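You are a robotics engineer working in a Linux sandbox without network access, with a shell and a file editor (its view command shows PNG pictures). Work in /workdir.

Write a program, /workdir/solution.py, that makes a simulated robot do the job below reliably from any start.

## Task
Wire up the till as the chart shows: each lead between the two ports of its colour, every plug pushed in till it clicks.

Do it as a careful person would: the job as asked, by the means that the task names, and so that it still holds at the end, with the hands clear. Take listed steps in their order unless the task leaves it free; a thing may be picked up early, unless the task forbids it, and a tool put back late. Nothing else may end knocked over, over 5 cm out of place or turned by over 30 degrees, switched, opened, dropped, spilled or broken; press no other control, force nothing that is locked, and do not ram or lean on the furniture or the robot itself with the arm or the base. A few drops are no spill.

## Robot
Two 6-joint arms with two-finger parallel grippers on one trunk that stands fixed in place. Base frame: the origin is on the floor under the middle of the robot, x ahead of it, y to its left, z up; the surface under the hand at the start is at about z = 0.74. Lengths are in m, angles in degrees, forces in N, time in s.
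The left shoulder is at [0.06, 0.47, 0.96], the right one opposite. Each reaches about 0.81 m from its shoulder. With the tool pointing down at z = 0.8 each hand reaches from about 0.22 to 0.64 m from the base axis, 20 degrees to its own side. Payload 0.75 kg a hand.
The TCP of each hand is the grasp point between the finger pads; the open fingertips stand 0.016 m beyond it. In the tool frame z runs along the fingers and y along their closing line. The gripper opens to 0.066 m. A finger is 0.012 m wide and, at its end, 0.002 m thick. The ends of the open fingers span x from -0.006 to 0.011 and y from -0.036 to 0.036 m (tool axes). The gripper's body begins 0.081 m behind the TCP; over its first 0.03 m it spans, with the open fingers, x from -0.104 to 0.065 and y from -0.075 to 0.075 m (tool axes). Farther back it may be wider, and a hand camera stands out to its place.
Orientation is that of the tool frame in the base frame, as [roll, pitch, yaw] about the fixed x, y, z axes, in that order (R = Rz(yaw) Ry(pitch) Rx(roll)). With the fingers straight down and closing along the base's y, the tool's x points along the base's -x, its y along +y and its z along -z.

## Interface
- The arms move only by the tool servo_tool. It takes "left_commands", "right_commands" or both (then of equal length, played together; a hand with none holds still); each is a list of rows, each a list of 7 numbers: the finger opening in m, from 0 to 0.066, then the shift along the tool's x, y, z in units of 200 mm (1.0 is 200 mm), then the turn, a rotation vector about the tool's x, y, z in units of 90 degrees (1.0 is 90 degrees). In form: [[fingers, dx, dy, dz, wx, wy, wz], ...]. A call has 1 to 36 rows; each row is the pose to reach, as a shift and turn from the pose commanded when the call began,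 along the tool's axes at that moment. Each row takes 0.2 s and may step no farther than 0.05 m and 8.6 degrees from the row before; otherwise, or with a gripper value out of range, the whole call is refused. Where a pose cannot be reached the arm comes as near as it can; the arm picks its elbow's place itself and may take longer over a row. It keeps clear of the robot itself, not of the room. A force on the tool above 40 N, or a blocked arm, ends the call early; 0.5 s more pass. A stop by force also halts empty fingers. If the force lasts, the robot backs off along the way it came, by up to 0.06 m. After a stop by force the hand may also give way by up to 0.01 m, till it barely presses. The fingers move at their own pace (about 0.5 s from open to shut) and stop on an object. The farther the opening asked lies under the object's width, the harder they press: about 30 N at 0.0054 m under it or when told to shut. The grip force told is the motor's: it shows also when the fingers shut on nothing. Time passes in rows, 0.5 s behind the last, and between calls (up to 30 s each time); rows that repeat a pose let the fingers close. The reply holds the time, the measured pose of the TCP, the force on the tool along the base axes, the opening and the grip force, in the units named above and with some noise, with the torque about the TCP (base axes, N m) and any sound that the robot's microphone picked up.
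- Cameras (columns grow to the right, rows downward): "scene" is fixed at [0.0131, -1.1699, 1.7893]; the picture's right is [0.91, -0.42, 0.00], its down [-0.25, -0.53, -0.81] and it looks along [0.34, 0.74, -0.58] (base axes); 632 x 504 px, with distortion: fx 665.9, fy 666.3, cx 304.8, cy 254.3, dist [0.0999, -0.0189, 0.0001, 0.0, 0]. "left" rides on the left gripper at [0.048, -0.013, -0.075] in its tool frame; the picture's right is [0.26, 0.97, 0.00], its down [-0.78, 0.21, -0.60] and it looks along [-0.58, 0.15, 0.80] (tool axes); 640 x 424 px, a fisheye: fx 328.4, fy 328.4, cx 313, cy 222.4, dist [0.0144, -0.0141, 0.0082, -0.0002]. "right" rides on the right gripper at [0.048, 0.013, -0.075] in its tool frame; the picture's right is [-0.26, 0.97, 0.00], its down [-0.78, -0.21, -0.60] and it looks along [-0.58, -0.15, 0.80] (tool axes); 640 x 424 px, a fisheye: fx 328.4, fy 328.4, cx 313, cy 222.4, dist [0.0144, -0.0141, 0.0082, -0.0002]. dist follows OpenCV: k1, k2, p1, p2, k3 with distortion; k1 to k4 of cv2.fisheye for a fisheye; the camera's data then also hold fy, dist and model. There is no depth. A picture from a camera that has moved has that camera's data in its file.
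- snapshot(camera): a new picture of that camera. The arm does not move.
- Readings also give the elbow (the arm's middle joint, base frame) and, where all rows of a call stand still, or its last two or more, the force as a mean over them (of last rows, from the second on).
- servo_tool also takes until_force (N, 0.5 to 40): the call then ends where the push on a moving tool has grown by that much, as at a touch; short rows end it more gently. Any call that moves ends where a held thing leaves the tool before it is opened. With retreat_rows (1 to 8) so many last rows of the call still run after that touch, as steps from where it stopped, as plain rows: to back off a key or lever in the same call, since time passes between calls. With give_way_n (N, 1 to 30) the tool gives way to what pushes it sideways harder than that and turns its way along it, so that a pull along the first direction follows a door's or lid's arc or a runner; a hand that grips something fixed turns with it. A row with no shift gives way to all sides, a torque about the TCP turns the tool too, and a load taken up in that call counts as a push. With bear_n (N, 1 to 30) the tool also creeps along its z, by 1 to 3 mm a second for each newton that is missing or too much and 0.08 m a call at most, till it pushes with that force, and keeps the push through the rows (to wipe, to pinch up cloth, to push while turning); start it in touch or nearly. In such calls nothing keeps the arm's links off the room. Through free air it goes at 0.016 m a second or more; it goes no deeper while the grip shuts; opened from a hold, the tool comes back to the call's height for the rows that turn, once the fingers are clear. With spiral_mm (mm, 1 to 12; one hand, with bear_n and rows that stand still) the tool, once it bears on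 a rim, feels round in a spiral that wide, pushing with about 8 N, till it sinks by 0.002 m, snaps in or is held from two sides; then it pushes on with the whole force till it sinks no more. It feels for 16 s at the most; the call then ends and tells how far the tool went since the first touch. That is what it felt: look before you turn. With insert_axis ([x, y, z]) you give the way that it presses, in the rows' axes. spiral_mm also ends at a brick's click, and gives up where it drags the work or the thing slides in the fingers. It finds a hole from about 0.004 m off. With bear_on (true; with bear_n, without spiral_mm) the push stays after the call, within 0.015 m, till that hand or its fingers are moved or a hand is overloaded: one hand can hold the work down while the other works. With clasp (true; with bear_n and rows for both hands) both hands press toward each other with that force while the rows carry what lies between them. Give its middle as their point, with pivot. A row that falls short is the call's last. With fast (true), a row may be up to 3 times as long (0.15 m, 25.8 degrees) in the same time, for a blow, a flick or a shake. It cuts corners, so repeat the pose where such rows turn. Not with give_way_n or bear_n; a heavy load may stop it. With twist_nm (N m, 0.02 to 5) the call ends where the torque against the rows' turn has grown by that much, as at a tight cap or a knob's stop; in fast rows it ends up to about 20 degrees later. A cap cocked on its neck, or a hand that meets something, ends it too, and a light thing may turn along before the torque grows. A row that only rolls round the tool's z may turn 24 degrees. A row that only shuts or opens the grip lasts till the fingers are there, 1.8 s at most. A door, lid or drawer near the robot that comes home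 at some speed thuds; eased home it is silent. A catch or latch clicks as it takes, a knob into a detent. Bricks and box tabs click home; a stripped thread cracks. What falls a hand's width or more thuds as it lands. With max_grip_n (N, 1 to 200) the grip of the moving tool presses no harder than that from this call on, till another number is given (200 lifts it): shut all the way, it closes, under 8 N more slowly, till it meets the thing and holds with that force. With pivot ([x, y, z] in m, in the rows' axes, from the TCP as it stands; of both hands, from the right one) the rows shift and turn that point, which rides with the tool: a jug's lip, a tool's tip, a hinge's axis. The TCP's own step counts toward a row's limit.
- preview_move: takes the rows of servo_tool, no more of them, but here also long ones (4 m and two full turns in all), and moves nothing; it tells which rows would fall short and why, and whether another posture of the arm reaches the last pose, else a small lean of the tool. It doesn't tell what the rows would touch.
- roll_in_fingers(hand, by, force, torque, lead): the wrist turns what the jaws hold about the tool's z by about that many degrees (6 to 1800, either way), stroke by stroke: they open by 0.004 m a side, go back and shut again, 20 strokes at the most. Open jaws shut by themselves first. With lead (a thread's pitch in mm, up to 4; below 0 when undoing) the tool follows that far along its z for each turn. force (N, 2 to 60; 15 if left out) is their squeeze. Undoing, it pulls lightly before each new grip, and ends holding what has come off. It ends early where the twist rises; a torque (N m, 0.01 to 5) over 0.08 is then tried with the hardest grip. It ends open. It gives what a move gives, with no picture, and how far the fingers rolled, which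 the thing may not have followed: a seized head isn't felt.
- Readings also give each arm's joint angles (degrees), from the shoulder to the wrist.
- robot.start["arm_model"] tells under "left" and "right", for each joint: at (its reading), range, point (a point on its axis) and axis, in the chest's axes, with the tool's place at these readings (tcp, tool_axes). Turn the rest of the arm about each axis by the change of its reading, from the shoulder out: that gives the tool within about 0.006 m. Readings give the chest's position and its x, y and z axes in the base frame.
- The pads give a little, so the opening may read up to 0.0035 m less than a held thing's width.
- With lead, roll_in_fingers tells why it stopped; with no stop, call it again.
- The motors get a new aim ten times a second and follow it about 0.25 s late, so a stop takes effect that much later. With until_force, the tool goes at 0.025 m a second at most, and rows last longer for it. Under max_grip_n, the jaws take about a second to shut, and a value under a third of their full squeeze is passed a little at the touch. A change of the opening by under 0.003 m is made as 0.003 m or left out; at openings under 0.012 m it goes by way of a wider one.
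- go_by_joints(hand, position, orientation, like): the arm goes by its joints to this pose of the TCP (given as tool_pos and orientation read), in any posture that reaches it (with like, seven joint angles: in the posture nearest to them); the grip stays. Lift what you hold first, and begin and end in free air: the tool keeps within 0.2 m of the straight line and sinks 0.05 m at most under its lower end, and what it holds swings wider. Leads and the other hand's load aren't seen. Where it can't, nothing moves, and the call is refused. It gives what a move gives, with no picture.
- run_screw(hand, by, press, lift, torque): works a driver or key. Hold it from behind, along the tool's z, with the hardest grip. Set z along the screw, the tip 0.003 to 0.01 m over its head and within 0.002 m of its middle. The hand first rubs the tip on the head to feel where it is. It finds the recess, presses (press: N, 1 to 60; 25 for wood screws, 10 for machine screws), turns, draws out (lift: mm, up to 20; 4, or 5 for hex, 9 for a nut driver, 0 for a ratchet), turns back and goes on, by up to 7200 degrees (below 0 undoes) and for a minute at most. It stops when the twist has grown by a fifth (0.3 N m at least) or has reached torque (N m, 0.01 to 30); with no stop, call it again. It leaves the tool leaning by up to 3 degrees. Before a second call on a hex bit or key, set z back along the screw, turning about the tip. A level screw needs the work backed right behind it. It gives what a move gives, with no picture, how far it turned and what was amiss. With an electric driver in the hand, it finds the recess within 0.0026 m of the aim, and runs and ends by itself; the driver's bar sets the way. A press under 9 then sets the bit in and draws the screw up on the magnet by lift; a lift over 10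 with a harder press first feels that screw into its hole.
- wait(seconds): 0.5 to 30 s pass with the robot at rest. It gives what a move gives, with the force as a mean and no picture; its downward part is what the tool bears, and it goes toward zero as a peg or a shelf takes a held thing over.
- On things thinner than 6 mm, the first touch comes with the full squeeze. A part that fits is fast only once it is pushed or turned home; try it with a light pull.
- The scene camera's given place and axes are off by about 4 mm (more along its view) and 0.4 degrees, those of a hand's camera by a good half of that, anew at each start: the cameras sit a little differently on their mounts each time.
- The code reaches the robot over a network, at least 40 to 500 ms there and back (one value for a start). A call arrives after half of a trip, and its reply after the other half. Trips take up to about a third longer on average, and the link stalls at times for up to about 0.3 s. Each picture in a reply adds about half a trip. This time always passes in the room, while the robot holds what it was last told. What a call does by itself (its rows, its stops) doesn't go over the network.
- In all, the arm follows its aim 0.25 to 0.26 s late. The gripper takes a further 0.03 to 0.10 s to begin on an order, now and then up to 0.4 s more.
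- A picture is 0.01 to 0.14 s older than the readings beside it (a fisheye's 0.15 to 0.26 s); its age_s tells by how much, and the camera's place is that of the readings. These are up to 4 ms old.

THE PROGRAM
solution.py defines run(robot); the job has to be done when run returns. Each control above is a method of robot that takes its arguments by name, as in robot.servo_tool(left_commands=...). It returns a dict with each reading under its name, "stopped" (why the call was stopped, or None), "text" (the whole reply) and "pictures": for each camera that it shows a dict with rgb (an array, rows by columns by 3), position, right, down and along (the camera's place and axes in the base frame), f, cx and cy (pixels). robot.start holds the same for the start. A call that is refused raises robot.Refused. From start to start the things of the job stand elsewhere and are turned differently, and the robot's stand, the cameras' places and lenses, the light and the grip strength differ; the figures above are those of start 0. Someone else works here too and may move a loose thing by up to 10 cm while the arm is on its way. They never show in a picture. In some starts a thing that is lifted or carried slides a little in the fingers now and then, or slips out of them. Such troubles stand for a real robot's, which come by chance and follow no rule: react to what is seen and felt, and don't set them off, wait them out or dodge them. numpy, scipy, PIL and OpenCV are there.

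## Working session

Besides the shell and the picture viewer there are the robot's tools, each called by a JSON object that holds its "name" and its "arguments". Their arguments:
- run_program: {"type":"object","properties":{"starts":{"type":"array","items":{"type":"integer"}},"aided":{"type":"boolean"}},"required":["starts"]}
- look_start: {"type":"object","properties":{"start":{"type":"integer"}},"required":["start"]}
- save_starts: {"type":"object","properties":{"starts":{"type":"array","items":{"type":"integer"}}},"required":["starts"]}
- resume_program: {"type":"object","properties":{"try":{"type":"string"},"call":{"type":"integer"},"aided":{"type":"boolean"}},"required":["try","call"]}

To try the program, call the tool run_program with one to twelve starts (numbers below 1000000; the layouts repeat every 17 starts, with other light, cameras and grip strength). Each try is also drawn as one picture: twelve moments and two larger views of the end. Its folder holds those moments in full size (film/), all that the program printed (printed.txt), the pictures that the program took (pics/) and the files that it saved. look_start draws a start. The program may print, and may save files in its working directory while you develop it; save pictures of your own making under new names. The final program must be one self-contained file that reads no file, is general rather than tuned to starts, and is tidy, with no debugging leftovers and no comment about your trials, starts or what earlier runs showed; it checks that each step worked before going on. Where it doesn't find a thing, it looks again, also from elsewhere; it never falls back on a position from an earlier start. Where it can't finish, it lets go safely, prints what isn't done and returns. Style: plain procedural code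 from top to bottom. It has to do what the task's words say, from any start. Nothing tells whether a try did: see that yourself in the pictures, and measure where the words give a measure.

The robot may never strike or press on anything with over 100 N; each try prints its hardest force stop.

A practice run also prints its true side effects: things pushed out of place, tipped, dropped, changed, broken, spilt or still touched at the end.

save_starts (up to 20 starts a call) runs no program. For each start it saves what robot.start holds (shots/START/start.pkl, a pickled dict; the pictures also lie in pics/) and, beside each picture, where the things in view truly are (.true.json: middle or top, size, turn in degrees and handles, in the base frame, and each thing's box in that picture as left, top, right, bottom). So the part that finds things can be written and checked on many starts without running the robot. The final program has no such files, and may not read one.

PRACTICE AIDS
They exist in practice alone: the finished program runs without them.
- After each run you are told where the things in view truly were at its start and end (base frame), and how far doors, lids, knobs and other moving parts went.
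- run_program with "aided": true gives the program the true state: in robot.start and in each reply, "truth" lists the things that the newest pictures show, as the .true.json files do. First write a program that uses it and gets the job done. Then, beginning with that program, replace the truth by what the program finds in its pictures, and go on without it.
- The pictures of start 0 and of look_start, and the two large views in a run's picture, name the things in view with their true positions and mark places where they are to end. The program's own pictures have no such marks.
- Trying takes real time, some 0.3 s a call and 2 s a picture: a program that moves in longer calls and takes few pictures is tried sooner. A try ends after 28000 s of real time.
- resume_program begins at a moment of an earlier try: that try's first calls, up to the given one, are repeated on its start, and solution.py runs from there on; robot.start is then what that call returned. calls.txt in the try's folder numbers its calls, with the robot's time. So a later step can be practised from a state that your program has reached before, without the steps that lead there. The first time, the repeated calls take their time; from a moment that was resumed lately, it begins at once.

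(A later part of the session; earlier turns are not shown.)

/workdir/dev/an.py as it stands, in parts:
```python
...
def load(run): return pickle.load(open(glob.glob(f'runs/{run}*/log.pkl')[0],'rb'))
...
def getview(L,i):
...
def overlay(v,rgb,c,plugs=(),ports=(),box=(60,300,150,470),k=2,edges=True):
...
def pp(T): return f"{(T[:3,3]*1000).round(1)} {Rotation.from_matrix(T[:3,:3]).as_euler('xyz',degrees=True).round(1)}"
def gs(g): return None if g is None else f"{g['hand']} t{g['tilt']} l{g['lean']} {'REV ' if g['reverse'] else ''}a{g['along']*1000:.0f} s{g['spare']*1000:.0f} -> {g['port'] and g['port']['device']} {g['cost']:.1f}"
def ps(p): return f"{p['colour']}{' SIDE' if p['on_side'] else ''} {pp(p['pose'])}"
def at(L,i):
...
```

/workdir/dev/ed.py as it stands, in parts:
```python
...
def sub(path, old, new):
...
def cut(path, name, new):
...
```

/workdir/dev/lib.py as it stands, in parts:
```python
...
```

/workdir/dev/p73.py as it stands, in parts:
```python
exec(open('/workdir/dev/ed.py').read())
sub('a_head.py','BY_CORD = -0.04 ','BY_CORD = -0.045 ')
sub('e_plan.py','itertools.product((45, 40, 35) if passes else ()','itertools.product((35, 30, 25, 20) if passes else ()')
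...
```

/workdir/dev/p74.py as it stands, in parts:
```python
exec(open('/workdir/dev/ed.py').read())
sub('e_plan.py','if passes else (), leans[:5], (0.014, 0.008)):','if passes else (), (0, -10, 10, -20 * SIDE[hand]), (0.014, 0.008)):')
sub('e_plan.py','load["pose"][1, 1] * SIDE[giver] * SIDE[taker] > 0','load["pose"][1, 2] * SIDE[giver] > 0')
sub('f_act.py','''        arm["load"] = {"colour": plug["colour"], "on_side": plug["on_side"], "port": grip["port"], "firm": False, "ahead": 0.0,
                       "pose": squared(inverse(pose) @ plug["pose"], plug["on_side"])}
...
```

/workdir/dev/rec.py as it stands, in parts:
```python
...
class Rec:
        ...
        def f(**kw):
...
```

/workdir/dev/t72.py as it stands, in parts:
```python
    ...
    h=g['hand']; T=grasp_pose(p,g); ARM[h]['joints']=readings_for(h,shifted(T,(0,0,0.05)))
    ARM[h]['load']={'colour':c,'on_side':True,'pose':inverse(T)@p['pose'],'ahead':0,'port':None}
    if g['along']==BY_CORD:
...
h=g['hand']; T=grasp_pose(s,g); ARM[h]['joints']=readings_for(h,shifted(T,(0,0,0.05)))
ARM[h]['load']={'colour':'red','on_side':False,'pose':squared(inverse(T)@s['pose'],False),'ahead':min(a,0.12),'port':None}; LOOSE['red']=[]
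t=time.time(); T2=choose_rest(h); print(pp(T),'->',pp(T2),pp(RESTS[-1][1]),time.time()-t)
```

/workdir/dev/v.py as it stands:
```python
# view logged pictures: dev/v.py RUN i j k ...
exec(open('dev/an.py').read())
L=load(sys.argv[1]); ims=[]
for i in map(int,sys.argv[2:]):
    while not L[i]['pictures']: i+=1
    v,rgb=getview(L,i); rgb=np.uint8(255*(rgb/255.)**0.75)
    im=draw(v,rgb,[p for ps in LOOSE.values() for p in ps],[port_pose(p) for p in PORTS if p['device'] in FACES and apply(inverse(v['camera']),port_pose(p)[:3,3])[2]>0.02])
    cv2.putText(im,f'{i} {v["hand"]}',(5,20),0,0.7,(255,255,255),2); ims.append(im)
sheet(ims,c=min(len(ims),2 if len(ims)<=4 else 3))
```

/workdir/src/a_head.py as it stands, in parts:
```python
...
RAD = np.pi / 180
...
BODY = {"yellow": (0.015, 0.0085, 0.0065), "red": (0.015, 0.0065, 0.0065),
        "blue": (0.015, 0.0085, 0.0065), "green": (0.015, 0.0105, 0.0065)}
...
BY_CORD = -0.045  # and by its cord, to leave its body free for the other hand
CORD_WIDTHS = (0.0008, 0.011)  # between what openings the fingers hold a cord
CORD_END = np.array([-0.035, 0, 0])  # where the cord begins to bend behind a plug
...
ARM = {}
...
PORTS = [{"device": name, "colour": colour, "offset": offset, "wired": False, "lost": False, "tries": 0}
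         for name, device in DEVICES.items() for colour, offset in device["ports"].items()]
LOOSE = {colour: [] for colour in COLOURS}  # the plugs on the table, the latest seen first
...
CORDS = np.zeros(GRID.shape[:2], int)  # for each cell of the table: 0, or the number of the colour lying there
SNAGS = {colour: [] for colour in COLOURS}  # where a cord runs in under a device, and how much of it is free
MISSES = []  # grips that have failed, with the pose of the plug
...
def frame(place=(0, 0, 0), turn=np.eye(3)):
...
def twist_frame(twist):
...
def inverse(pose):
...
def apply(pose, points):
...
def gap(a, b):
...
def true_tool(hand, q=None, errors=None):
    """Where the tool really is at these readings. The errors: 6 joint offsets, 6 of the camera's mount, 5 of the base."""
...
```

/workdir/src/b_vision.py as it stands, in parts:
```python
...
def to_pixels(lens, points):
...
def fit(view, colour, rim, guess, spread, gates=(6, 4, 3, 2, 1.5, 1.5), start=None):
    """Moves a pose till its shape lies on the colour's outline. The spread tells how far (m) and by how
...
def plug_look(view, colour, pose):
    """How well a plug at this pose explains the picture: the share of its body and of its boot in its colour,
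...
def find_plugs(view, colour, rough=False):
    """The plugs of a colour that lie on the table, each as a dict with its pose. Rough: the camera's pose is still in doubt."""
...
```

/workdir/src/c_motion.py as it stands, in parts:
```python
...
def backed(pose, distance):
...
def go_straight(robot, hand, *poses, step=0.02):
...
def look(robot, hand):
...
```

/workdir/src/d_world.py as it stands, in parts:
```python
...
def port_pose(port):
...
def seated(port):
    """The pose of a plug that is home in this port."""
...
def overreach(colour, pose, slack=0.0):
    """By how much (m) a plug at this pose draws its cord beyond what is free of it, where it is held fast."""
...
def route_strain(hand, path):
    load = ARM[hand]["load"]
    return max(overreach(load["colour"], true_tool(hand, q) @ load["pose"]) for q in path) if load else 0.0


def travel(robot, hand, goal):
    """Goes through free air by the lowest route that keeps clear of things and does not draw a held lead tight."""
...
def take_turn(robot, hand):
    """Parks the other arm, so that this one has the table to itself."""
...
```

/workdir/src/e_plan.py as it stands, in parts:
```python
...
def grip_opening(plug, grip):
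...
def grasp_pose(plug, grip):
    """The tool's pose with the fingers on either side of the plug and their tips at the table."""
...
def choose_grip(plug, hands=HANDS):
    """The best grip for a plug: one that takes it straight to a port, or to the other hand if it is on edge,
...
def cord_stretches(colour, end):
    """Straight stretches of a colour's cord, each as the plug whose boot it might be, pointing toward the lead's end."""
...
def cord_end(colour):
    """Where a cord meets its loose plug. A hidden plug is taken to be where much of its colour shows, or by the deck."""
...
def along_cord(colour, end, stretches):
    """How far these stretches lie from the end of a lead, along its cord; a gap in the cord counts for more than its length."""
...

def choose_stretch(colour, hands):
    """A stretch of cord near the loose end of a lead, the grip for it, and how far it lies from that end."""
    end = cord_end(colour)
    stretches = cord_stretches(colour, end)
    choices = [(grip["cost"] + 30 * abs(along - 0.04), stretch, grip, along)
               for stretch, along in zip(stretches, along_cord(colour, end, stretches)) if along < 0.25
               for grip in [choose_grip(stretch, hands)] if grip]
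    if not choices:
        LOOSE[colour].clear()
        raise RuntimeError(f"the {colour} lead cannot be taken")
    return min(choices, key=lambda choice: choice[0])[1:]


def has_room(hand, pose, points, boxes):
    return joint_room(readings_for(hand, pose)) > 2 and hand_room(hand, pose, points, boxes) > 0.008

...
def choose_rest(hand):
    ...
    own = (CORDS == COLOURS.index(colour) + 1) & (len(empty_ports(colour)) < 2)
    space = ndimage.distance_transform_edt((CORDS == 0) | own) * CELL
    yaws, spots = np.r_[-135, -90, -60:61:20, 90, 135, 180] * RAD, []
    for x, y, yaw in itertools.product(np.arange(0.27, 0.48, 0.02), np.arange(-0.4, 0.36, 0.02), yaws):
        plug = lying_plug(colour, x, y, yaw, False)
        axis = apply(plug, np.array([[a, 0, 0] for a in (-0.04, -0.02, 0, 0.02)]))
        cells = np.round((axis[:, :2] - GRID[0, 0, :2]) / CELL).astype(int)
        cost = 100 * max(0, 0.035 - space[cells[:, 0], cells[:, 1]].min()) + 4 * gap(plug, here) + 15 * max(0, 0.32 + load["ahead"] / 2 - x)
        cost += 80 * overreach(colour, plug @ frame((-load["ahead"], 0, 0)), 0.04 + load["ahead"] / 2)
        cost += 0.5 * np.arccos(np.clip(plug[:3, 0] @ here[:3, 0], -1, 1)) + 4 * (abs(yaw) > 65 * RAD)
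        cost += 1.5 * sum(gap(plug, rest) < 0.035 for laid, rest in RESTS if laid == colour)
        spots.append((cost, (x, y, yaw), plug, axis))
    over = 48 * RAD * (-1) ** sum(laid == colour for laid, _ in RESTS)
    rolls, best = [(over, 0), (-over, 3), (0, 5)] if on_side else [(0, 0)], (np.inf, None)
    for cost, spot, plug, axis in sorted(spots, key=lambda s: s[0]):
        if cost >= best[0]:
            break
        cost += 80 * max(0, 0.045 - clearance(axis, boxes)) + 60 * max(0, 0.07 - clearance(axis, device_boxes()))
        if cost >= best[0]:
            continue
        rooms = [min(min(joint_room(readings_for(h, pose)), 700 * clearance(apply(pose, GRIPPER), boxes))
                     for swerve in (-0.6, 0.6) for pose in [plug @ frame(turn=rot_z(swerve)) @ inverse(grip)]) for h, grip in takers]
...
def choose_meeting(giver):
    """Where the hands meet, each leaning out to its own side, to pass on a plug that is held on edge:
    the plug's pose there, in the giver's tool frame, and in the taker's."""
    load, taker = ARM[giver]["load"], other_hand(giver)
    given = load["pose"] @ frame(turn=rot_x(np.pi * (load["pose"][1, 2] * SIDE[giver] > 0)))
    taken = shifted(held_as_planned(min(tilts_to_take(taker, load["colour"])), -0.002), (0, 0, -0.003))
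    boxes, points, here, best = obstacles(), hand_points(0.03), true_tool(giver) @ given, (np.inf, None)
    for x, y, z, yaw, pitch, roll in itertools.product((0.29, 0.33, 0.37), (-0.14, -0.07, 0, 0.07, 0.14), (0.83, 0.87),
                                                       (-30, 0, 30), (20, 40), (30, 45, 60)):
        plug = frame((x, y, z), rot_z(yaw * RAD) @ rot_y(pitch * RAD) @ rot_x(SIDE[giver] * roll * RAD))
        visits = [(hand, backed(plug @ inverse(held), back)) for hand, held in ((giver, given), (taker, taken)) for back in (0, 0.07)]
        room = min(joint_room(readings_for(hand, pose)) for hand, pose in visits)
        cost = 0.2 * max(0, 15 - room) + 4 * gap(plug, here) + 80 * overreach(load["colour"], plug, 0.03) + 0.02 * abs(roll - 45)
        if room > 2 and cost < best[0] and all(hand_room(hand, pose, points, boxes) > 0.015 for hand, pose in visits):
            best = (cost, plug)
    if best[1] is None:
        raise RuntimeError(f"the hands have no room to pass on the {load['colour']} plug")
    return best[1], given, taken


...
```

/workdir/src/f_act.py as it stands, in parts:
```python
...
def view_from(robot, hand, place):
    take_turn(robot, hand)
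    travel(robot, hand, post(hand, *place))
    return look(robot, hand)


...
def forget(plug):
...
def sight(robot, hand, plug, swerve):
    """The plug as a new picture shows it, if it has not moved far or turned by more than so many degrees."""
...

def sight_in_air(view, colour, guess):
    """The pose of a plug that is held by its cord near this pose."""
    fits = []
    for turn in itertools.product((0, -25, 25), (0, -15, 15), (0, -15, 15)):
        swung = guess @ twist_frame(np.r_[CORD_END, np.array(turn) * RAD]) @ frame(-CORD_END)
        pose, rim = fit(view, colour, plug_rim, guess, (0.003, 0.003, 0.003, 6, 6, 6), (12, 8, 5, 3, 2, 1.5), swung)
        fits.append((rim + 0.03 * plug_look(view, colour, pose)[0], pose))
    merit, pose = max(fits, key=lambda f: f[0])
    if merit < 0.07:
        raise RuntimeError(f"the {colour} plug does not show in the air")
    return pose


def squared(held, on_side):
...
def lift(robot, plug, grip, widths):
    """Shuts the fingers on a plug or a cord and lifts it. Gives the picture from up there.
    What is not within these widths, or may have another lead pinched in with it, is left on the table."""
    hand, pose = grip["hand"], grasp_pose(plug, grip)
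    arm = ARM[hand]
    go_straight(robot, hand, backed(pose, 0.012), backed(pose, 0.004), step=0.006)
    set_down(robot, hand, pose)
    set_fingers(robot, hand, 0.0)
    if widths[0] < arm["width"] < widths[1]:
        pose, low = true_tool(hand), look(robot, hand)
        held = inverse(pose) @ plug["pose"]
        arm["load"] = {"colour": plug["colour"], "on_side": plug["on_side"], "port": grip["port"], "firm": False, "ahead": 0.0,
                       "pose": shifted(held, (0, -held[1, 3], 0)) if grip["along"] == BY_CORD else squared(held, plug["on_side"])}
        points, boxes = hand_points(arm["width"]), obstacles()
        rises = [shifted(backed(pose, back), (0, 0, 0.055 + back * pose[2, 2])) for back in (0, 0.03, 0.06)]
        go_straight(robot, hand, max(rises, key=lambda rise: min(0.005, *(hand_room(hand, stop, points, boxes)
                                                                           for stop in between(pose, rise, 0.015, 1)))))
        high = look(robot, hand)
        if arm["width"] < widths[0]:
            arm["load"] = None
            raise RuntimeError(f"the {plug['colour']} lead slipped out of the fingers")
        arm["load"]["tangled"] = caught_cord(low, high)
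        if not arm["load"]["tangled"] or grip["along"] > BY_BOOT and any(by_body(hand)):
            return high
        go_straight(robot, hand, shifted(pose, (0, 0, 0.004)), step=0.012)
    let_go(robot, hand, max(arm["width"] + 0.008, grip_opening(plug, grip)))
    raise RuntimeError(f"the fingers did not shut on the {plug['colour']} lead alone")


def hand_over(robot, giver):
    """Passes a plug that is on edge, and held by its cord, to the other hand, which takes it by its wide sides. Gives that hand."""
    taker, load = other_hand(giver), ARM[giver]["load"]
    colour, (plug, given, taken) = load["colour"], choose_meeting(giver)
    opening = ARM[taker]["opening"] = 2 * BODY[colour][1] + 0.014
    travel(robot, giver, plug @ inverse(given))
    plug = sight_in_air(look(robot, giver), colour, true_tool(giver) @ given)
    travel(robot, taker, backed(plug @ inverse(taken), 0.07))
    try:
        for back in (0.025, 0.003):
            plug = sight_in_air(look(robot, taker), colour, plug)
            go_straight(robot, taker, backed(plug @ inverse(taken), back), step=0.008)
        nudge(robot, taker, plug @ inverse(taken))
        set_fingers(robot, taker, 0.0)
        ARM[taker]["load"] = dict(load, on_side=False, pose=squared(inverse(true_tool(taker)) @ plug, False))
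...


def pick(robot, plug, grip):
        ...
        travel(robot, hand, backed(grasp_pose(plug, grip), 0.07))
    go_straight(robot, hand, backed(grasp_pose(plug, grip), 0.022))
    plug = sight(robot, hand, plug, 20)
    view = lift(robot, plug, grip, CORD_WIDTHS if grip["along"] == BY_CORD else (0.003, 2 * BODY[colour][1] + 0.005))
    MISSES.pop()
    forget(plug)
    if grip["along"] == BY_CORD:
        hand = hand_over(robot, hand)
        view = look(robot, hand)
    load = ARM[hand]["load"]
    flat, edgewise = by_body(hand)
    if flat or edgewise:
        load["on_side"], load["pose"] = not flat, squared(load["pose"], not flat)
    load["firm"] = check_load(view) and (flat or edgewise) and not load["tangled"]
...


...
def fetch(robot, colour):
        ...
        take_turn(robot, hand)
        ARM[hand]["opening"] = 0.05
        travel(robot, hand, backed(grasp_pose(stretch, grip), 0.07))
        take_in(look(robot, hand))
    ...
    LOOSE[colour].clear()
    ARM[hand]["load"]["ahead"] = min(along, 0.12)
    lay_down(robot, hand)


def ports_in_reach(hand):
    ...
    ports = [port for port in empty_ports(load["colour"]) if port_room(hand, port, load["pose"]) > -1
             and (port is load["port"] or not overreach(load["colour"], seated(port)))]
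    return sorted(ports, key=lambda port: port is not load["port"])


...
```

{"name": "resume_program", "arguments": {"try": "045_start2", "call": 428, "aided": true}}

```text
start 2: the program ran to its end; ended at 1643 s after 294 calls; force stops 0; side effects: none; picture: runs/071_start2/film.png
truly, at the start (base frame, m): yellow lead middle [0.303, 0.096, 0.743]; yellow plug middle [0.338, -0.047, 0.746], turned -157.0 degrees; yellow plug middle [0.382, -0.028, 0.746], turned -157.0 degrees; red lead middle [0.325, 0.211, 0.744]; red plug middle [0.223, 0.107, 0.747], turned 145.0 degrees; red plug middle [0.263, 0.079, 0.748], turned 142.0 degrees; blue lead middle [0.324, -0.272, 0.745]; blue plug middle [0.211, -0.171, 0.747], turned 42.0 degrees; blue plug middle [0.248, -0.16, 0.749], turned 156.0 degrees; green lead middle [0.28, -0.256, 0.743]; green plug middle [0.346, -0.127, 0.746], turned -37.0 degrees; green plug middle [0.393, -0.163, 0.746], turned -39.0 degrees; till computer middle [0.54, -0.14, 0.868], turned -90.0 degrees; receipt printer middle [0.512, 0.083, 0.807], turned -95.0 degrees; cash drawer middle [0.544, 0.341, 0.785], turned -79.0 degrees; counter scale middle [0.503, -0.384, 0.788], turned -92.0 degrees
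truly, at the end (base frame, m): yellow lead middle [0.334, 0.087, 0.763]; yellow plug middle [0.414, 0.136, 0.785], turned -91.0 degrees; yellow plug middle [0.408, 0.226, 0.785], turned -76.0 degrees; red lead middle [0.304, 0.001, 0.759]; red plug middle [0.423, -0.139, 0.785], turned -93.0 degrees; red plug middle [0.41, 0.086, 0.785], turned -92.0 degrees; blue lead middle [0.32, 0.022, 0.773]; blue plug middle [0.408, 0.038, 0.784], turned -97.0 degrees; blue plug middle [0.424, -0.07, 0.785], turned -91.0 degrees; green lead middle [0.269, -0.252, 0.759]; green plug middle [0.424, -0.211, 0.784], turned -88.0 degrees; green plug middle [0.389, -0.325, 0.784], turned -93.0 degrees; counter scale middle [0.503, -0.384, 0.788], turned -92.0 degrees; till computer middle [0.54, -0.14, 0.868], turned -90.0 degrees; cash drawer middle [0.544, 0.341, 0.785], turned -79.0 degrees
9]
[207]    TOUCH till red right 3.1,-0.2,-0.3(1.4) => False
   [209] !! stopped=None heard=snap []
[209]    PRESS till red right 6.1(-0) 9.4(-1) [ 9.4 -0.5 -0.5] [-0. -3.  3.] 9 => True
          TRUE depth 8.0 y 0.0 z 0.785 plug yaw 1.0 tilt 89 dev [0.54, -0.14] 0.0
[215]    plug_in -> True
[215] t=1460.3 search blue
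[218] t=1471.4 pick blue [308.3 197.1 745.9] [ 11.5  -1.3 147.4] left t15 l0 REV a-4 s14 -> None 4.5
[220]    sight -> blue SIDE [304.7 186.1 754.7] [109.8  18.8 126. ] rim 0.054 [([0.408, 0.038, 0.784], -97.0, 93), ([0.31, 0.187, 0.756], 53.0, 68)]
[223]    sight -> blue [304.  187.7 757.2] [ 17.9   9.  125.5] rim 0.090 [([0.408, 0.038, 0.784], -97.0, 93), ([0.31, 0.187, 0.756], 53.0, 68)]
[229]    check_load -> True [ 9.3 -1.2 -6. ] tilt 163.2 side False firm False w 0.0177
[229]    pick -> left [ 9.3 -1.2 -6. ] tilt 163.2 side False firm True w 0.0177
[229] t=1487.5 lay_down [ 9.3 -1.2 -6. ] tilt 163.2 side False firm True w 0.0177
[229]    choose_rest -> [ 310.  -120.   764.8] [ -0.  -0. -40.]
[236]    lay_down -> ['blue [ 311.7 -124.2  748.2] [  0.2  -3.  -51.5]']
[236] t=1502.0 pick blue [ 311.7 -124.2  748.2] [  0.2  -3.  -51.5] right t25 l0 a-4 s14 -> till 0.0
[240]    sight -> blue [ 313.2 -127.   745.8] [  4.   -1.6 -51.3] rim 0.059 [([0.408, 0.038, 0.784], -97.0, 93), ([0.319, -0.123, 0.748], -140.0, 90)]
[242]    sight -> blue [ 313.5 -128.5  746.2] [  4.   -3.6 -52. ] rim 0.052 [([0.408, 0.038, 0.784], -97.0, 93), ([0.319, -0.123, 0.748], -140.0, 90)]
[249]    check_load -> True [ 0.4  0.3 12.4] tilt 23.8 side False firm False w 0.0158
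[249]    pick -> right [ 0.4  0.3 12.4] tilt 23.8 side False firm True w 0.0158
[249] t=1530.9 plug_in right till blue room 26
[252]    check_load -> True [ 0.7  0.6 11.7] tilt 23.8 side False firm True w 0.0158
[252]    check_port -> True [432.1 -71.4 786.2] [ 0.   0.  -0.1] tip [-42.8   0.4   5.5]
[254]    check_load -> True [ 0.7  0.5 11.7] tilt 23.6 side False firm True w 0.0158
[254]    check_port -> True [432.3 -71.8 786.3] [0. 0. 0.] tip [-27.   -0.1  -0. ]
[264]    TOUCH till blue right 1.6,0.8,0.0(2.3) => False
   [270] !! stopped=None heard=snap []
[270]    PRESS till blue right 4.2(0) 5.4(-0) 6.3(-0) 7.2(-1) 8.4(-0) 9.5(-1) [ 9.5 -0.2 -0.5] [ 1. -5.  1.] 11 => True
          TRUE depth 8.5 y 0.0 z 0.785 plug yaw 0.0 tilt 90 dev [0.54, -0.14] 0.0
[276]    plug_in -> True
[294]    inspect -> [True, True, True, True, True, True, True, True]
[True, True, True, True, True, True, True, True]
```

```bash
cd /workdir && grep -vE "check_port|TOUCH|TRUE" runs/071_start2/printed.txt | head -75 | cut -c1-230
```

```text
[0] t=897.6 pick blue SIDE [ 269.5 -131.2  748.4] [ 90.1  -0.3 -55. ] left t20 l-20 a-45 s14 -> None 2.2
Trying again: the blue plug is not where it was.
[3] t=910.0 fetch red
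Trying again: the red lead cannot be taken.
[3] t=910.0 search red
[6] t=921.5 fetch red
Trying again: the red lead cannot be taken.
[6] t=921.5 search red
[8] t=926.2 fetch red
Trying again: the red lead cannot be taken.
[8] t=926.2 search blue
[21] t=973.2 pick blue SIDE [ 269.1 -132.4  747.9] [ 87.6   1.9 -57. ] left t25 l-20 a-45 s14 -> None 5.6
Trying again: the blue plug is not where it was.
[23] t=979.8 search blue
[35] t=1018.4 pick blue SIDE [ 269.2 -132.8  747.6] [ 86.5   1.8 -57.3] right t-10 l0 a-9 s14 -> None 4.6
[38]    sight -> blue SIDE [ 270.1 -132.3  748.1] [ 89.2  -1.4 -55.4] rim 0.086 [([0.408, 0.038, 0.784], -97.0, 92), ([0.276, -0.13, 0.748], 65.0, 90)]
[40]    sight -> blue SIDE [ 270.1 -133.1  748.2] [ 87.3  -1.8 -55.5] rim 0.085 [([0.408, 0.038, 0.784], -97.0, 92), ([0.276, -0.13, 0.748], 65.0, 90)]
[46]    check_load -> True [-5.   0.7  6.5] tilt -11.2 side True firm False w 0.0118
[46]    pick -> right [-5.   0.7  6.5] tilt -11.2 side True firm True w 0.0118
[46] t=1039.8 lay_down [-5.   0.7  6.5] tilt -11.2 side True firm True w 0.0118
[46]    choose_rest -> [330.   40.  755.8] [138.   0. -20.]
[53]    lay_down -> ['red [180.2  70.5 747.3] [ -1.    1.4 -88.7]', 'blue SIDE [334.4  50.1 747.9] [87.1  0.7  2.6]']
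[53] t=1055.0 pick blue SIDE [334.4  50.1 747.9] [87.1  0.7  2.6] left t15 l0 a-4 s14 -> None 3.8
[56]    sight -> blue SIDE [333.3  52.2 748.9] [93.9  1.2  3.1] rim 0.078 [([0.408, 0.038, 0.784], -97.0, 92), ([0.339, 0.053, 0.748], 103.0, 90)]
[58]    sight -> blue SIDE [333.4  53.1 748.4] [90.6 -1.7  2. ] rim 0.059 [([0.408, 0.038, 0.784], -97.0, 92), ([0.339, 0.053, 0.748], 103.0, 90)]
[65]    check_load -> False [-0.9  0.  11.6] tilt 13.2 side True firm False w 0.0118
[65]    pick -> left [-0.9  0.  11.6] tilt 13.2 side True firm False w 0.0118
[65] t=1079.2 lay_down [-0.9  0.  11.6] tilt 13.2 side True firm False w 0.0118
[65]    choose_rest -> [350. -40. 749.] [ 90.   0. -40.]
Trying again: the left fingers do not get down to the table.
[71] t=1091.7 pick blue SIDE [349.2 -41.7 749.1] [ 90.2   0.4 -34.8] left t30 l0 a-45 s14 -> None 0.8
[73]    sight -> blue SIDE [352.9 -44.2 746.5] [ 90.4   0.  -34.8] rim 0.062 [([0.408, 0.038, 0.786], -96.0, 87), ([0.355, -0.04, 0.748], 79.0, 90)]
[75]    sight -> blue SIDE [351.1 -42.8 748.3] [ 91.3  -0.1 -33.4] rim 0.062 [([0.408, 0.038, 0.786], -96.0, 87), ([0.355, -0.04, 0.748], 79.0, 90)]
[83]    choose_meeting -> [370. -70. 830.] [45. 40. -0.]
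Trying again: the blue plug does not show in the air.
[85] t=1114.1 lay_down [-33.    0.   37.2] tilt 35.3 side True firm False w 0.0025
[85]    choose_rest -> [350.  240.  758.3] [138.   0.  40.]
[92]    lay_down -> ['red [180.2  70.5 747.3] [ -1.    1.4 -88.7]']
[92] t=1128.8 fetch red
Trying again: the red lead cannot be taken.
[92] t=1128.8 search red
[97] t=1148.1 pick blue SIDE [337.8 228.7 748.4] [89.1  2.  63.2] left t45 l0 a-4 s8 -> None 5.9
Trying again: the blue plug is not where it was.
[100] t=1162.4 fetch red
Trying again: the red lead cannot be taken.
[100] t=1162.4 search red
[105] t=1181.2 pick blue SIDE [337.8 228.3 748.8] [88.5  1.  63. ] left t35 l0 a-9 s8 -> None 5.6
Trying again: the blue plug is not where it was.
[108] t=1195.3 fetch red
Trying again: the red lead cannot be taken.
[108] t=1195.3 search blue
[113] t=1214.5 pick blue SIDE [338.  229.1 748.6] [89.   1.6 62.9] left t40 l0 a-22 s14 -> None 14.5
Trying again: the blue plug is not where it was.
[116] t=1229.4 search red
[126] t=1260.5 pick blue SIDE [339.6 231.1 748.6] [88.4  1.3 63. ] left t40 l10 a-22 s8 -> None 11.7
Trying again: the blue plug is not where it was.
[128] t=1269.1 fetch red
Trying again: the red lead cannot be taken.
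[128] t=1269.1 search red
[138] t=1302.6 fetch red
Trying again: the red lead cannot be taken.
[138] t=1302.6 fetch blue
[138]    choose_stretch -> blue [314.3 231.3 745.5] [  0.   0. -41.] left t0 l0 a-22 s14 -> None 5.1 along 0.055
[140]    choose_stretch -> blue [307.  218.6 745.5] [  0.    0.  -26.3] left t10 l0 a-22 s14 -> None 4.9 along 0.062
[148] t=1332.2 lay_down [-17.    0.   16.5] tilt 10.3 side False firm False w 0.0009
[148]    choose_rest -> [ 350. -120.  747.] [  0.   0. -40.]
[155]    lay_down -> []
[155]    fetch -> []
Trying again: the blue lead had to be moved first.
[155] t=1344.9 search blue
[157] t=1348.3 pick blue [304.1 194.2 747.8] [ -3.1   6.4 127.4] left t15 l10 a-9 s8 -> None 7.9
Trying again: the blue plug is not where it was.
[159] t=1356.1 pick red [197.9 -11.6 750.1] [ 0.2 -1.9 66. ] left t15 l-30 REV a-4 s8 -> None 6.2
[162]    sight -> red [196.4 -13.2 749.1] [   1.     1.8 -114.4] rim 0.080 [([0.202, -0.014, 0.747], 157.0, 89), ([0.41, 0.086, 0.785], -90.0, 91)]
[165]    sight -> red [195.  -13.4 747.7] [  -4.     0.3 -114.5] rim 0.061 [([0.202, -0.014, 0.747], 157.0, 89), ([0.41, 0.086, 0.785], -90.0, 91)]
```

```bash
cd /workdir && python dev/v.py 071 3 23 82 85 100 108
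```

```text
(no output)
```

View /workdir/out/a.png

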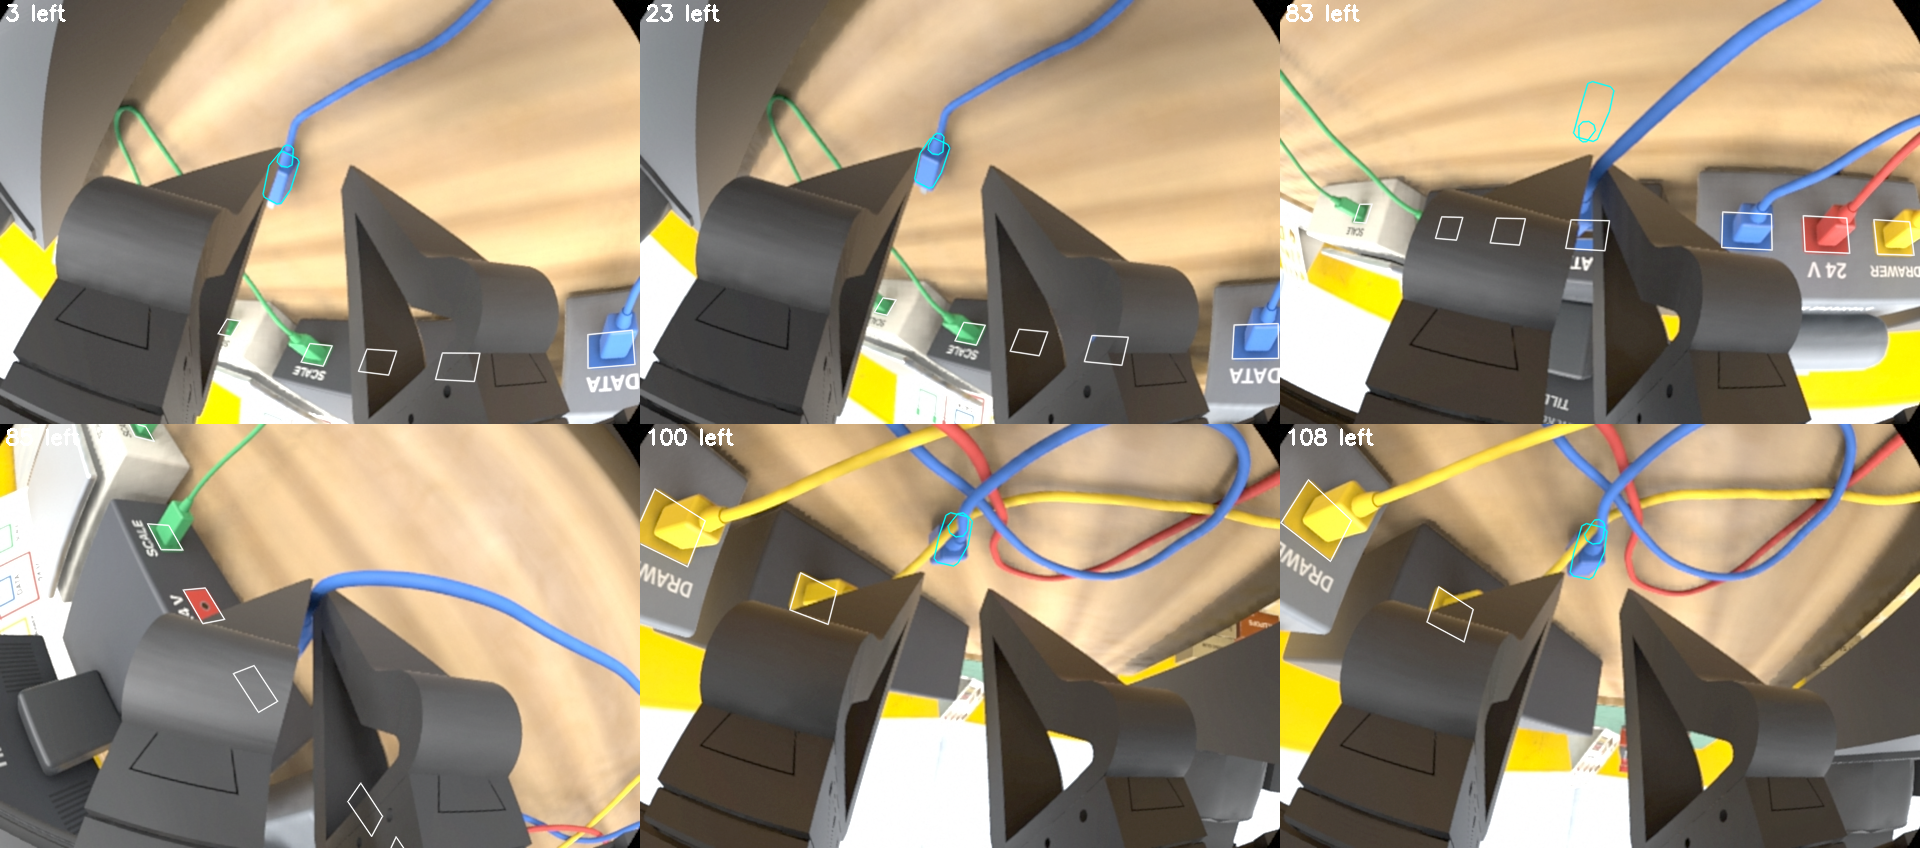

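```bash
cd /workdir && cat > dev/t74.py <<'E'
exec(open('dev/an.py').read())
L=load('071')
for i in (3,23,100,108,116,128):
    while not L[i]['pictures']: i-=1
    v,rgb=getview(L,i); p=LOOSE['blue'][0]
    pose,rim=fit(v,'blue',plug_rim,p['pose'],(0.003,0.003,0.003,3,3,3),(10,7,4,3,2,1.5))
    b,bo,sh=plug_look(v,'blue',pose)
    px=gap(pose,v['camera'])/v['lens']['f']
    per=cv2.arcLength(max(cv2.findContours(np.uint8(sh),0,1)[0],key=len),True)*px
    print(i,pp(pose),'rim %.3f per %.3f body %.2f boot %.2f'%(rim,per,b,bo),[ps(q) for q in find_plugs(v,'blue')])
at(L,93); LOOSE['red']=L[92]['state']['LOOSE']['red']
end=cord_end('red'); S=cord_stretches('red',end); print(end)
for s,a in zip(S,along_cord('red',end,S)): print(ps(s),round(a,3),gs(choose_grip(s)) if a<0.4 else '')
im=np.array([[60,60,60],[0,255,255],[0,0,255],[255,0,0],[0,255,0]],np.uint8)[CORDS][:200,100:500][::-1,::-1]
cv2.imwrite('out/a.png',cv2.resize(im,None,fx=3,fy=3,interpolation=0))
E
python dev/t74.py
```

```text
3 [ 269.8 -132.6  748.1] [ 87.1   1.4 -57.3] rim 0.017 per 0.095 body 0.52 boot 0.92 []
23 [ 270.8 -136.   747.4] [ 78.8   3.3 -57.2] rim 0.041 per 0.089 body 0.84 boot 0.94 []
100 [337.6 226.1 750.8] [83.8  5.9 64. ] rim 0.022 per 0.077 body 0.69 boot 1.00 []
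108 [337.6 226.3 749.6] [90.1  3.9 62.5] rim 0.022 per 0.087 body 0.77 boot 0.74 []
116 [337.9 229.7 752.1] [82.3  2.4 68.7] rim 0.020 per 0.077 body 0.60 boot 0.44 []
128 [338.  228.4 750.1] [87.9  7.3 57.1] rim 0.016 per 0.078 body 0.67 boot 0.57 []
[0.1796 0.0955 0.7479]
red [169.3 141.  745.5] [  0.    0.  -96.5] 0.214 None
red [173.9 163.8 745.5] [  0.    0.  -87.3] 0.237 None
red [172.  180.6 745.5] [  0.    0.  -91.6] 0.254 None
red [170.7 151.1 745.5] [  0.    0.  -95.4] 0.224 None
red [174.3 231.3 745.5] [  0.    0.  -95.9] 0.316 None
red [177.6 265.5 745.5] [  0.    0.  -96.4] 0.352 None
red [180.  276.3 745.5] [  0.    0.  -92.1] 0.363 None
red [237.5 217.7 745.5] [   0.     0.  -117.2] 1.047 
red [242.2 227.3 745.5] [   0.     0.  -117.8] 1.058 
red [246.1 238.2 745.5] [   0.     0.  -124.2] 1.07 
red [251.8 247.6 745.5] [   0.     0.  -125.8] 1.081 
red [307.8 257.4 745.5] [  0.    0.  -34.5] 1.11 
red [319.1 191.9 745.5] [  0.    0.  -79.9] 1.215 
red [322.7 172.7 745.5] [  0.    0.  -79.3] 1.238 
red [333.2 159.9 745.5] [  0.    0.  -63.7] 1.254 
red [321.5 233.3 745.5] [  0.    0.  -89.5] 1.163 
red [325.4 246.1 745.5] [  0.   0. -73.] 1.15 
```

View /workdir/out/a.png

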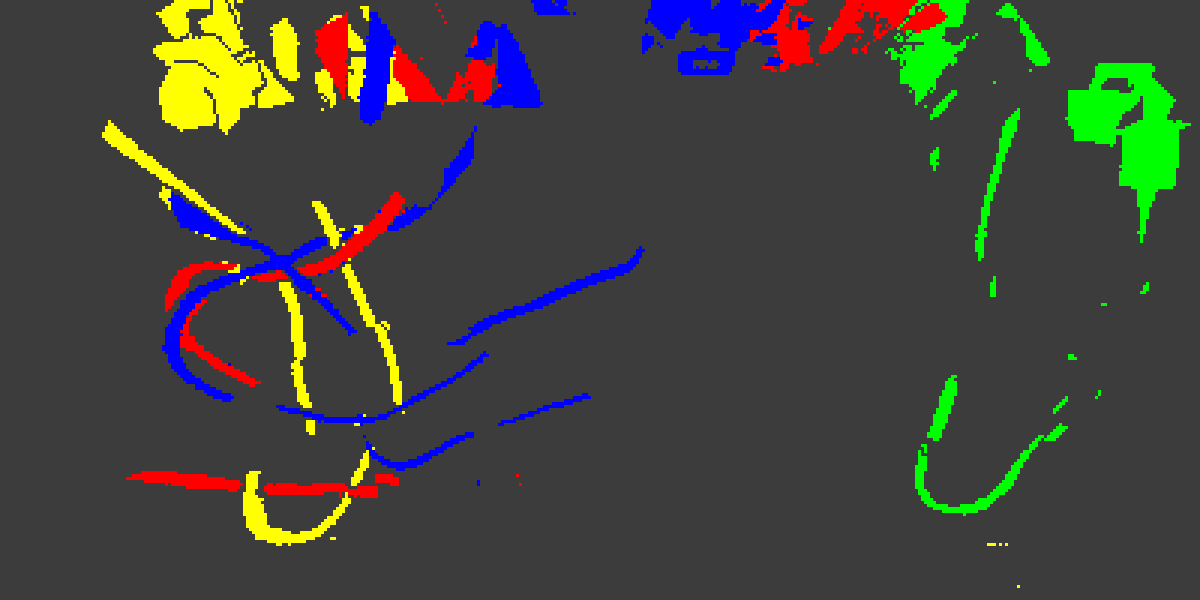

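```bash
cd /workdir && cat > dev/t75.py <<'E'
exec(open('dev/an.py').read())
L=load('071'); ims=[]
for i in (3,23,100,108):
    v,rgb=getview(L,i); p=LOOSE['blue'][0]
    pose,rim=fit(v,'blue',plug_rim,p['pose'],(0.003,0.003,0.003,3,3,3),(10,7,4,3,2,1.5))
    u,w=np.int32(to_pixels(v['lens'],apply(inverse(v['camera']),pose[:3,3])))
    box=(w-55,w+45,u-45,u+45)
    a=overlay(v,rgb,'blue',[pose],box=box,k=4)
    m=cv2.resize(np.uint8(v['mask']['blue'][box[0]:box[1],box[2]:box[3]])*255,None,fx=4,fy=4,interpolation=0)
    ims.append(np.vstack([a,np.dstack([m]*3)]))
    hsv=cv2.cvtColor(np.float32(rgb*ARM['left']['gain'])/255,cv2.COLOR_RGB2HSV); print(i,hsv[w,u-8:u+9:2].round(2).tolist())
cv2.imwrite('out/a.png',np.hstack(ims))
E
python dev/t75.py
```

```text
3 [[32.470001220703125, 0.4099999964237213, 0.4399999976158142], [29.969999313354492, 0.3799999952316284, 0.4399999976158142], [243.88999938964844, 0.14000000059604645, 0.49000000953674316], [216.82000732421875, 0.46000000834465027, 0.8999999761581421], [210.52000427246094, 0.5199999809265137, 0.9599999785423279], [210.74000549316406, 0.5299999713897705, 0.9599999785423279], [210.9600067138672, 0.5299999713897705, 0.9599999785423279], [213.94000244140625, 0.5699999928474426, 0.9599999785423279], [219.22000122070312, 0.5899999737739563, 0.8600000143051147]]
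23 [[217.1999969482422, 0.5799999833106995, 0.9599999785423279], [216.25999450683594, 0.5899999737739563, 0.9599999785423279], [216.25999450683594, 0.5899999737739563, 0.9599999785423279], [216.08999633789062, 0.5899999737739563, 0.9599999785423279], [215.6699981689453, 0.5899999737739563, 0.9599999785423279], [215.4199981689453, 0.5899999737739563, 0.9599999785423279], [215.58999633789062, 0.5899999737739563, 0.9599999785423279], [217.0399932861328, 0.6100000143051147, 0.9599999785423279], [219.38999938964844, 0.6299999952316284, 0.8600000143051147]]
100 [[50.16999816894531, 0.7699999809265137, 1.0099999904632568], [49.84000015258789, 0.699999988079071, 1.0099999904632568], [44.91999816894531, 0.47999998927116394, 0.8199999928474426], [219.6199951171875, 0.25, 0.4699999988079071], [219.02000427246094, 0.6399999856948853, 0.6000000238418579], [218.86000061035156, 0.6700000166893005, 0.6700000166893005], [218.52000427246094, 0.6700000166893005, 0.6899999976158142], [218.72000122070312, 0.699999988079071, 0.6700000166893005], [219.6699981689453, 0.6800000071525574, 0.7200000286102295]]
108 [[44.02000045776367, 0.5600000023841858, 0.7699999809265137], [237.57000732421875, 0.05000000074505806, 0.33000001311302185], [220.2899932861328, 0.6499999761581421, 0.4099999964237213], [218.00999450683594, 0.6899999976158142, 0.5199999809265137], [218.5, 0.6800000071525574, 0.6200000047683716], [218.5500030517578, 0.6899999976158142, 0.6899999976158142], [219.3300018310547, 0.6800000071525574, 0.7400000095367432], [219.3000030517578, 0.6800000071525574, 0.7900000214576721], [219.27000427246094, 0.6700000166893005, 0.8600000143051147]]
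```

View /workdir/out/a.png

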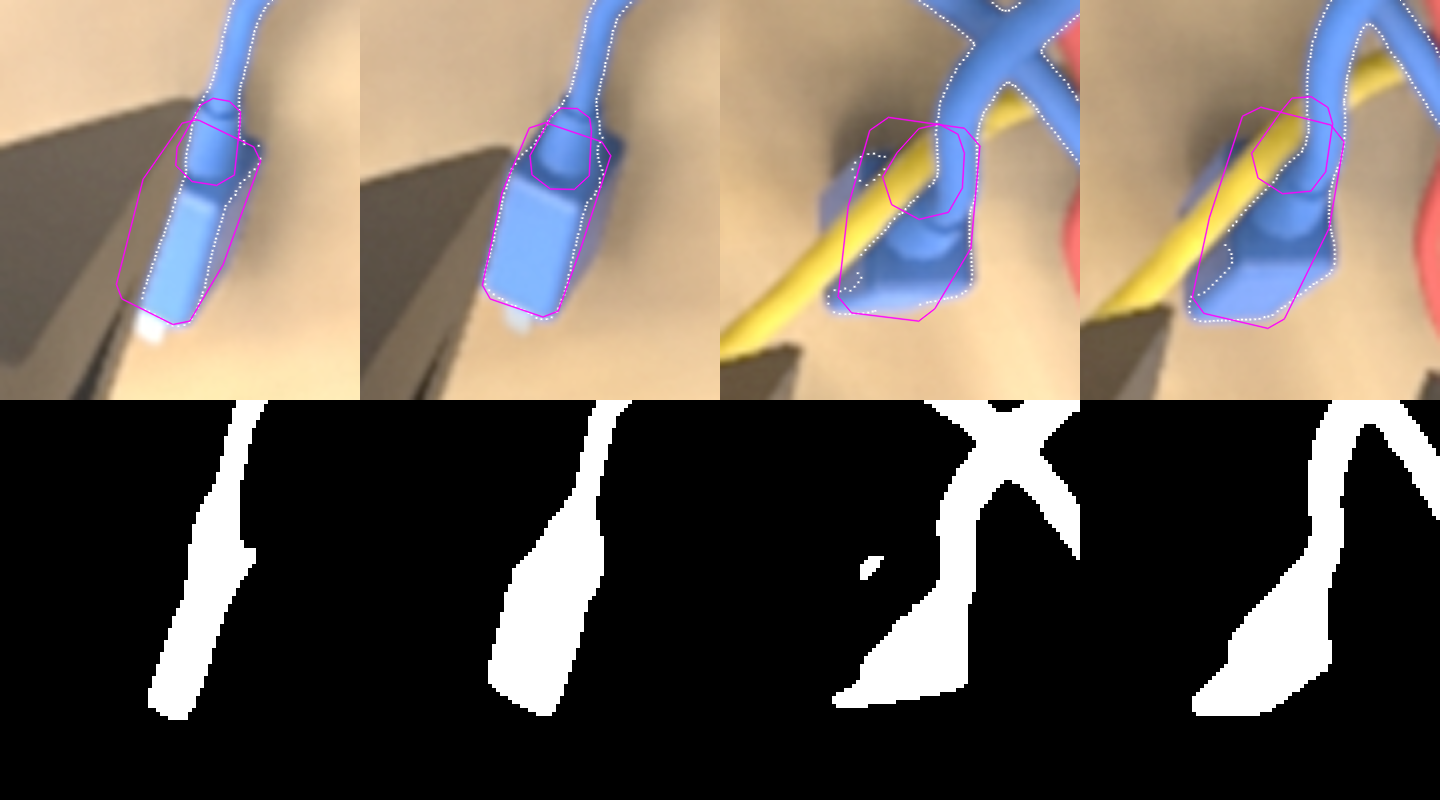

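```bash
cd /workdir && cat > dev/p75.py <<'E'
exec(open('/workdir/dev/ed.py').read())
sub('a_head.py','''CORD_WIDTHS =''','''PEEK = 0.045  # the opening at which the camera sees well between the fingers
CORD_WIDTHS =''')
cut('d_world.py','overreach','''
def spare_cord(colour, pose):
    """How much farther (m) a plug at this pose may go from where its cord is held fast; below zero it draws the cord tight."""
    tethers = SNAGS[colour] + [(port_pose(port)[:3, 3], 0.33) for port in PORTS if port["colour"] == colour and port["wired"]]
    return min([1.0] + [free - np.linalg.norm(apply(pose, CORD_END) - spot) for spot, free in tethers])
''')
sub('d_world.py','''max(overreach(load["colour"], true_tool(hand, q) @ load["pose"]) for q in path) if load else 0.0''','''max(0, *(-spare_cord(load["colour"], true_tool(hand, q) @ load["pose"]) for q in path)) if load else 0.0''')
sub('e_plan.py','''80 * overreach(colour, plug @ frame((-load["ahead"], 0, 0)), 0.04 + load["ahead"] / 2)''','''80 * max(0, load["slack"] - spare_cord(colour, plug @ frame((-load["ahead"], 0, 0))))''')
sub('e_plan.py','''80 * overreach(load["colour"], plug, 0.03) + 0.02 * abs(roll - 45)''','''80 * max(0, 0.03 - spare_cord(load["colour"], plug))''')
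sub('e_plan.py','[(over, 0), (-over, 3), (0, 5)]','[(over, 0), (-over, 1), (0, 1.5)]')
sub('f_act.py','not overreach(load["colour"], seated(port))','spare_cord(load["colour"], seated(port)) > 0')
sub('f_act.py','''"port": grip["port"], "firm": False, "ahead": 0.0,
''','''"port": grip["port"], "firm": False, "ahead": 0.0, "slack": 0.04,
''')
sub('f_act.py','''    ARM[hand]["load"]["ahead"] = min(along, 0.12)
''','''    ARM[hand]["load"].update(ahead=min(along, 0.12), slack=min(along, spare_cord(colour, stretch["pose"])))
''')
sub('f_act.py','ARM[hand]["opening"] = 0.05\n','ARM[hand]["opening"] = PEEK\n')
cut('e_plan.py','choose_stretch','''
def choose_stretch(colour, hands):
    """A stretch of cord as near as may be to the loose end of a lead, the grip for it, and how far it lies from that end."""
    end = cord_end(colour)
    stretches, best = cord_stretches(colour, end), (np.inf,)
    for along, stretch in sorted(zip(along_cord(colour, end, stretches), stretches), key=lambda pair: pair[0]):
        cost = 9 * np.tanh(abs(along - 0.04) / 0.25)
        grip = choose_grip(stretch, hands) if cost + 5 < best[0] else None
        if grip and cost + grip["cost"] < best[0]:
            best = (cost + grip["cost"], stretch, grip, along)
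    if best[0] == np.inf:
        LOOSE[colour].clear()
        raise RuntimeError(f"the {colour} lead cannot be taken")
    return best[1:]
''')
cut('f_act.py','sight_in_air','''
def sight_in_air(view, colour, guess):
    """The pose of a plug that is held by its cord near this pose."""
    fits = []
    for turn in itertools.product((0, -25, 25), (0, -15, 15, -30, 30), (0, -15, 15, -30, 30)):
        swung = guess @ twist_frame(np.r_[CORD_END, np.array(turn) * RAD]) @ frame(-CORD_END)
        pose, rim = fit(view, colour, plug_rim, swung, (0.003, 0.004, 0.004, 8, 8, 8), (12, 8, 5, 3, 2, 1.5))
        fits.append((rim + 0.03 * plug_look(view, colour, pose)[0] - 0.4 * gap(pose, guess), pose))
    merit, pose = max(fits, key=lambda f: f[0])
    if merit < 0.065:
        raise RuntimeError(f"the {colour} plug does not show in the air")
    return pose
''')
sub('f_act.py','''    opening = ARM[taker]["opening"] = 2 * BODY[colour][1] + 0.014
    travel(robot, giver, plug @ inverse(given))
    plug = sight_in_air(look(robot, giver), colour, true_tool(giver) @ given)
''','''    ARM[taker]["opening"], opening = PEEK, 2 * BODY[colour][1] + 0.014
    travel(robot, giver, plug @ inverse(given))
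    plug = true_tool(giver) @ given
''')
sub('f_act.py','''            plug = sight_in_air(look(robot, taker), colour, plug)
''','''            plug = sight_in_air(look(robot, taker), colour, plug)
            ARM[taker]["opening"] = opening
''')
sub('f_act.py','''    take_turn(robot, hand)
    arm["opening"] = grip_opening(plug, grip)
    travel(robot, hand, backed(grasp_pose(plug, grip), 0.07))
''','''    take_turn(robot, hand)
    arm["opening"] = PEEK
    travel(robot, hand, backed(grasp_pose(plug, grip), 0.07))
''')
sub('f_act.py','''    go_straight(robot, hand, backed(grasp_pose(plug, grip), 0.022))
    plug = sight(robot, hand, plug, 20)
    view = lift(robot, plug, grip, CORD_WIDTHS if grip["along"] == BY_CORD else (0.003, 2 * BODY[colour][1] + 0.005))
    MISSES.pop()
    forget(plug)
    if grip["along"] == BY_CORD:
        hand = hand_over(robot, hand)
        view = look(robot, hand)
''','''    go_straight(robot, hand, backed(grasp_pose(plug, grip), 0.022))
    if grip["along"] == BY_CORD:
        lift(robot, plug, grip, CORD_WIDTHS)
        forget(plug)
        hand = hand_over(robot, hand)
        view = look(robot, hand)
    else:
        plug = sight(robot, hand, plug, 20)
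        view = lift(robot, plug, grip, (0.003, 2 * BODY[colour][1] + 0.005))
        forget(plug)
    MISSES.pop()
''')
E
python dev/p75.py; grep -n overreach src/*.py; sed -i "s/'ahead':0,/'ahead':0,'slack':0.04,/; s/'ahead':min(a,0.12),/'ahead':min(a,0.12),'slack':min(a,spare_cord('red',s['pose'])),/" dev/t72.py; python dev/t72.py; dev/build.sh e29
```

```text
blue SIDE [ 269.5 -131.2  748.4] [ 90.1  -0.3 -55. ] left t20 l-20 a-45 s14 -> None 2.2
[ 290. -140.  870.] [ 30.  40. -30.] [ 267.5 -111.2  901.5] [-114.4  -34.2  173.7] [ 291.2 -146.2  877.2] [154.6 -26.7 141.7] 0.1498091220855713 0.02030243192893914
red [227.  241.7 745.5] [   0.    0. -149.] left t15 l0 a-22 s14 -> None 4.8 0.1531467194863044
[246.  253.1 756.5] [180.  15.  31.] -> [278.9  63.2 758. ] [180.  15. 120.] [350. -60. 747.] [  0.   0. -60.] 0.4579892158508301
1848 solution.py
```

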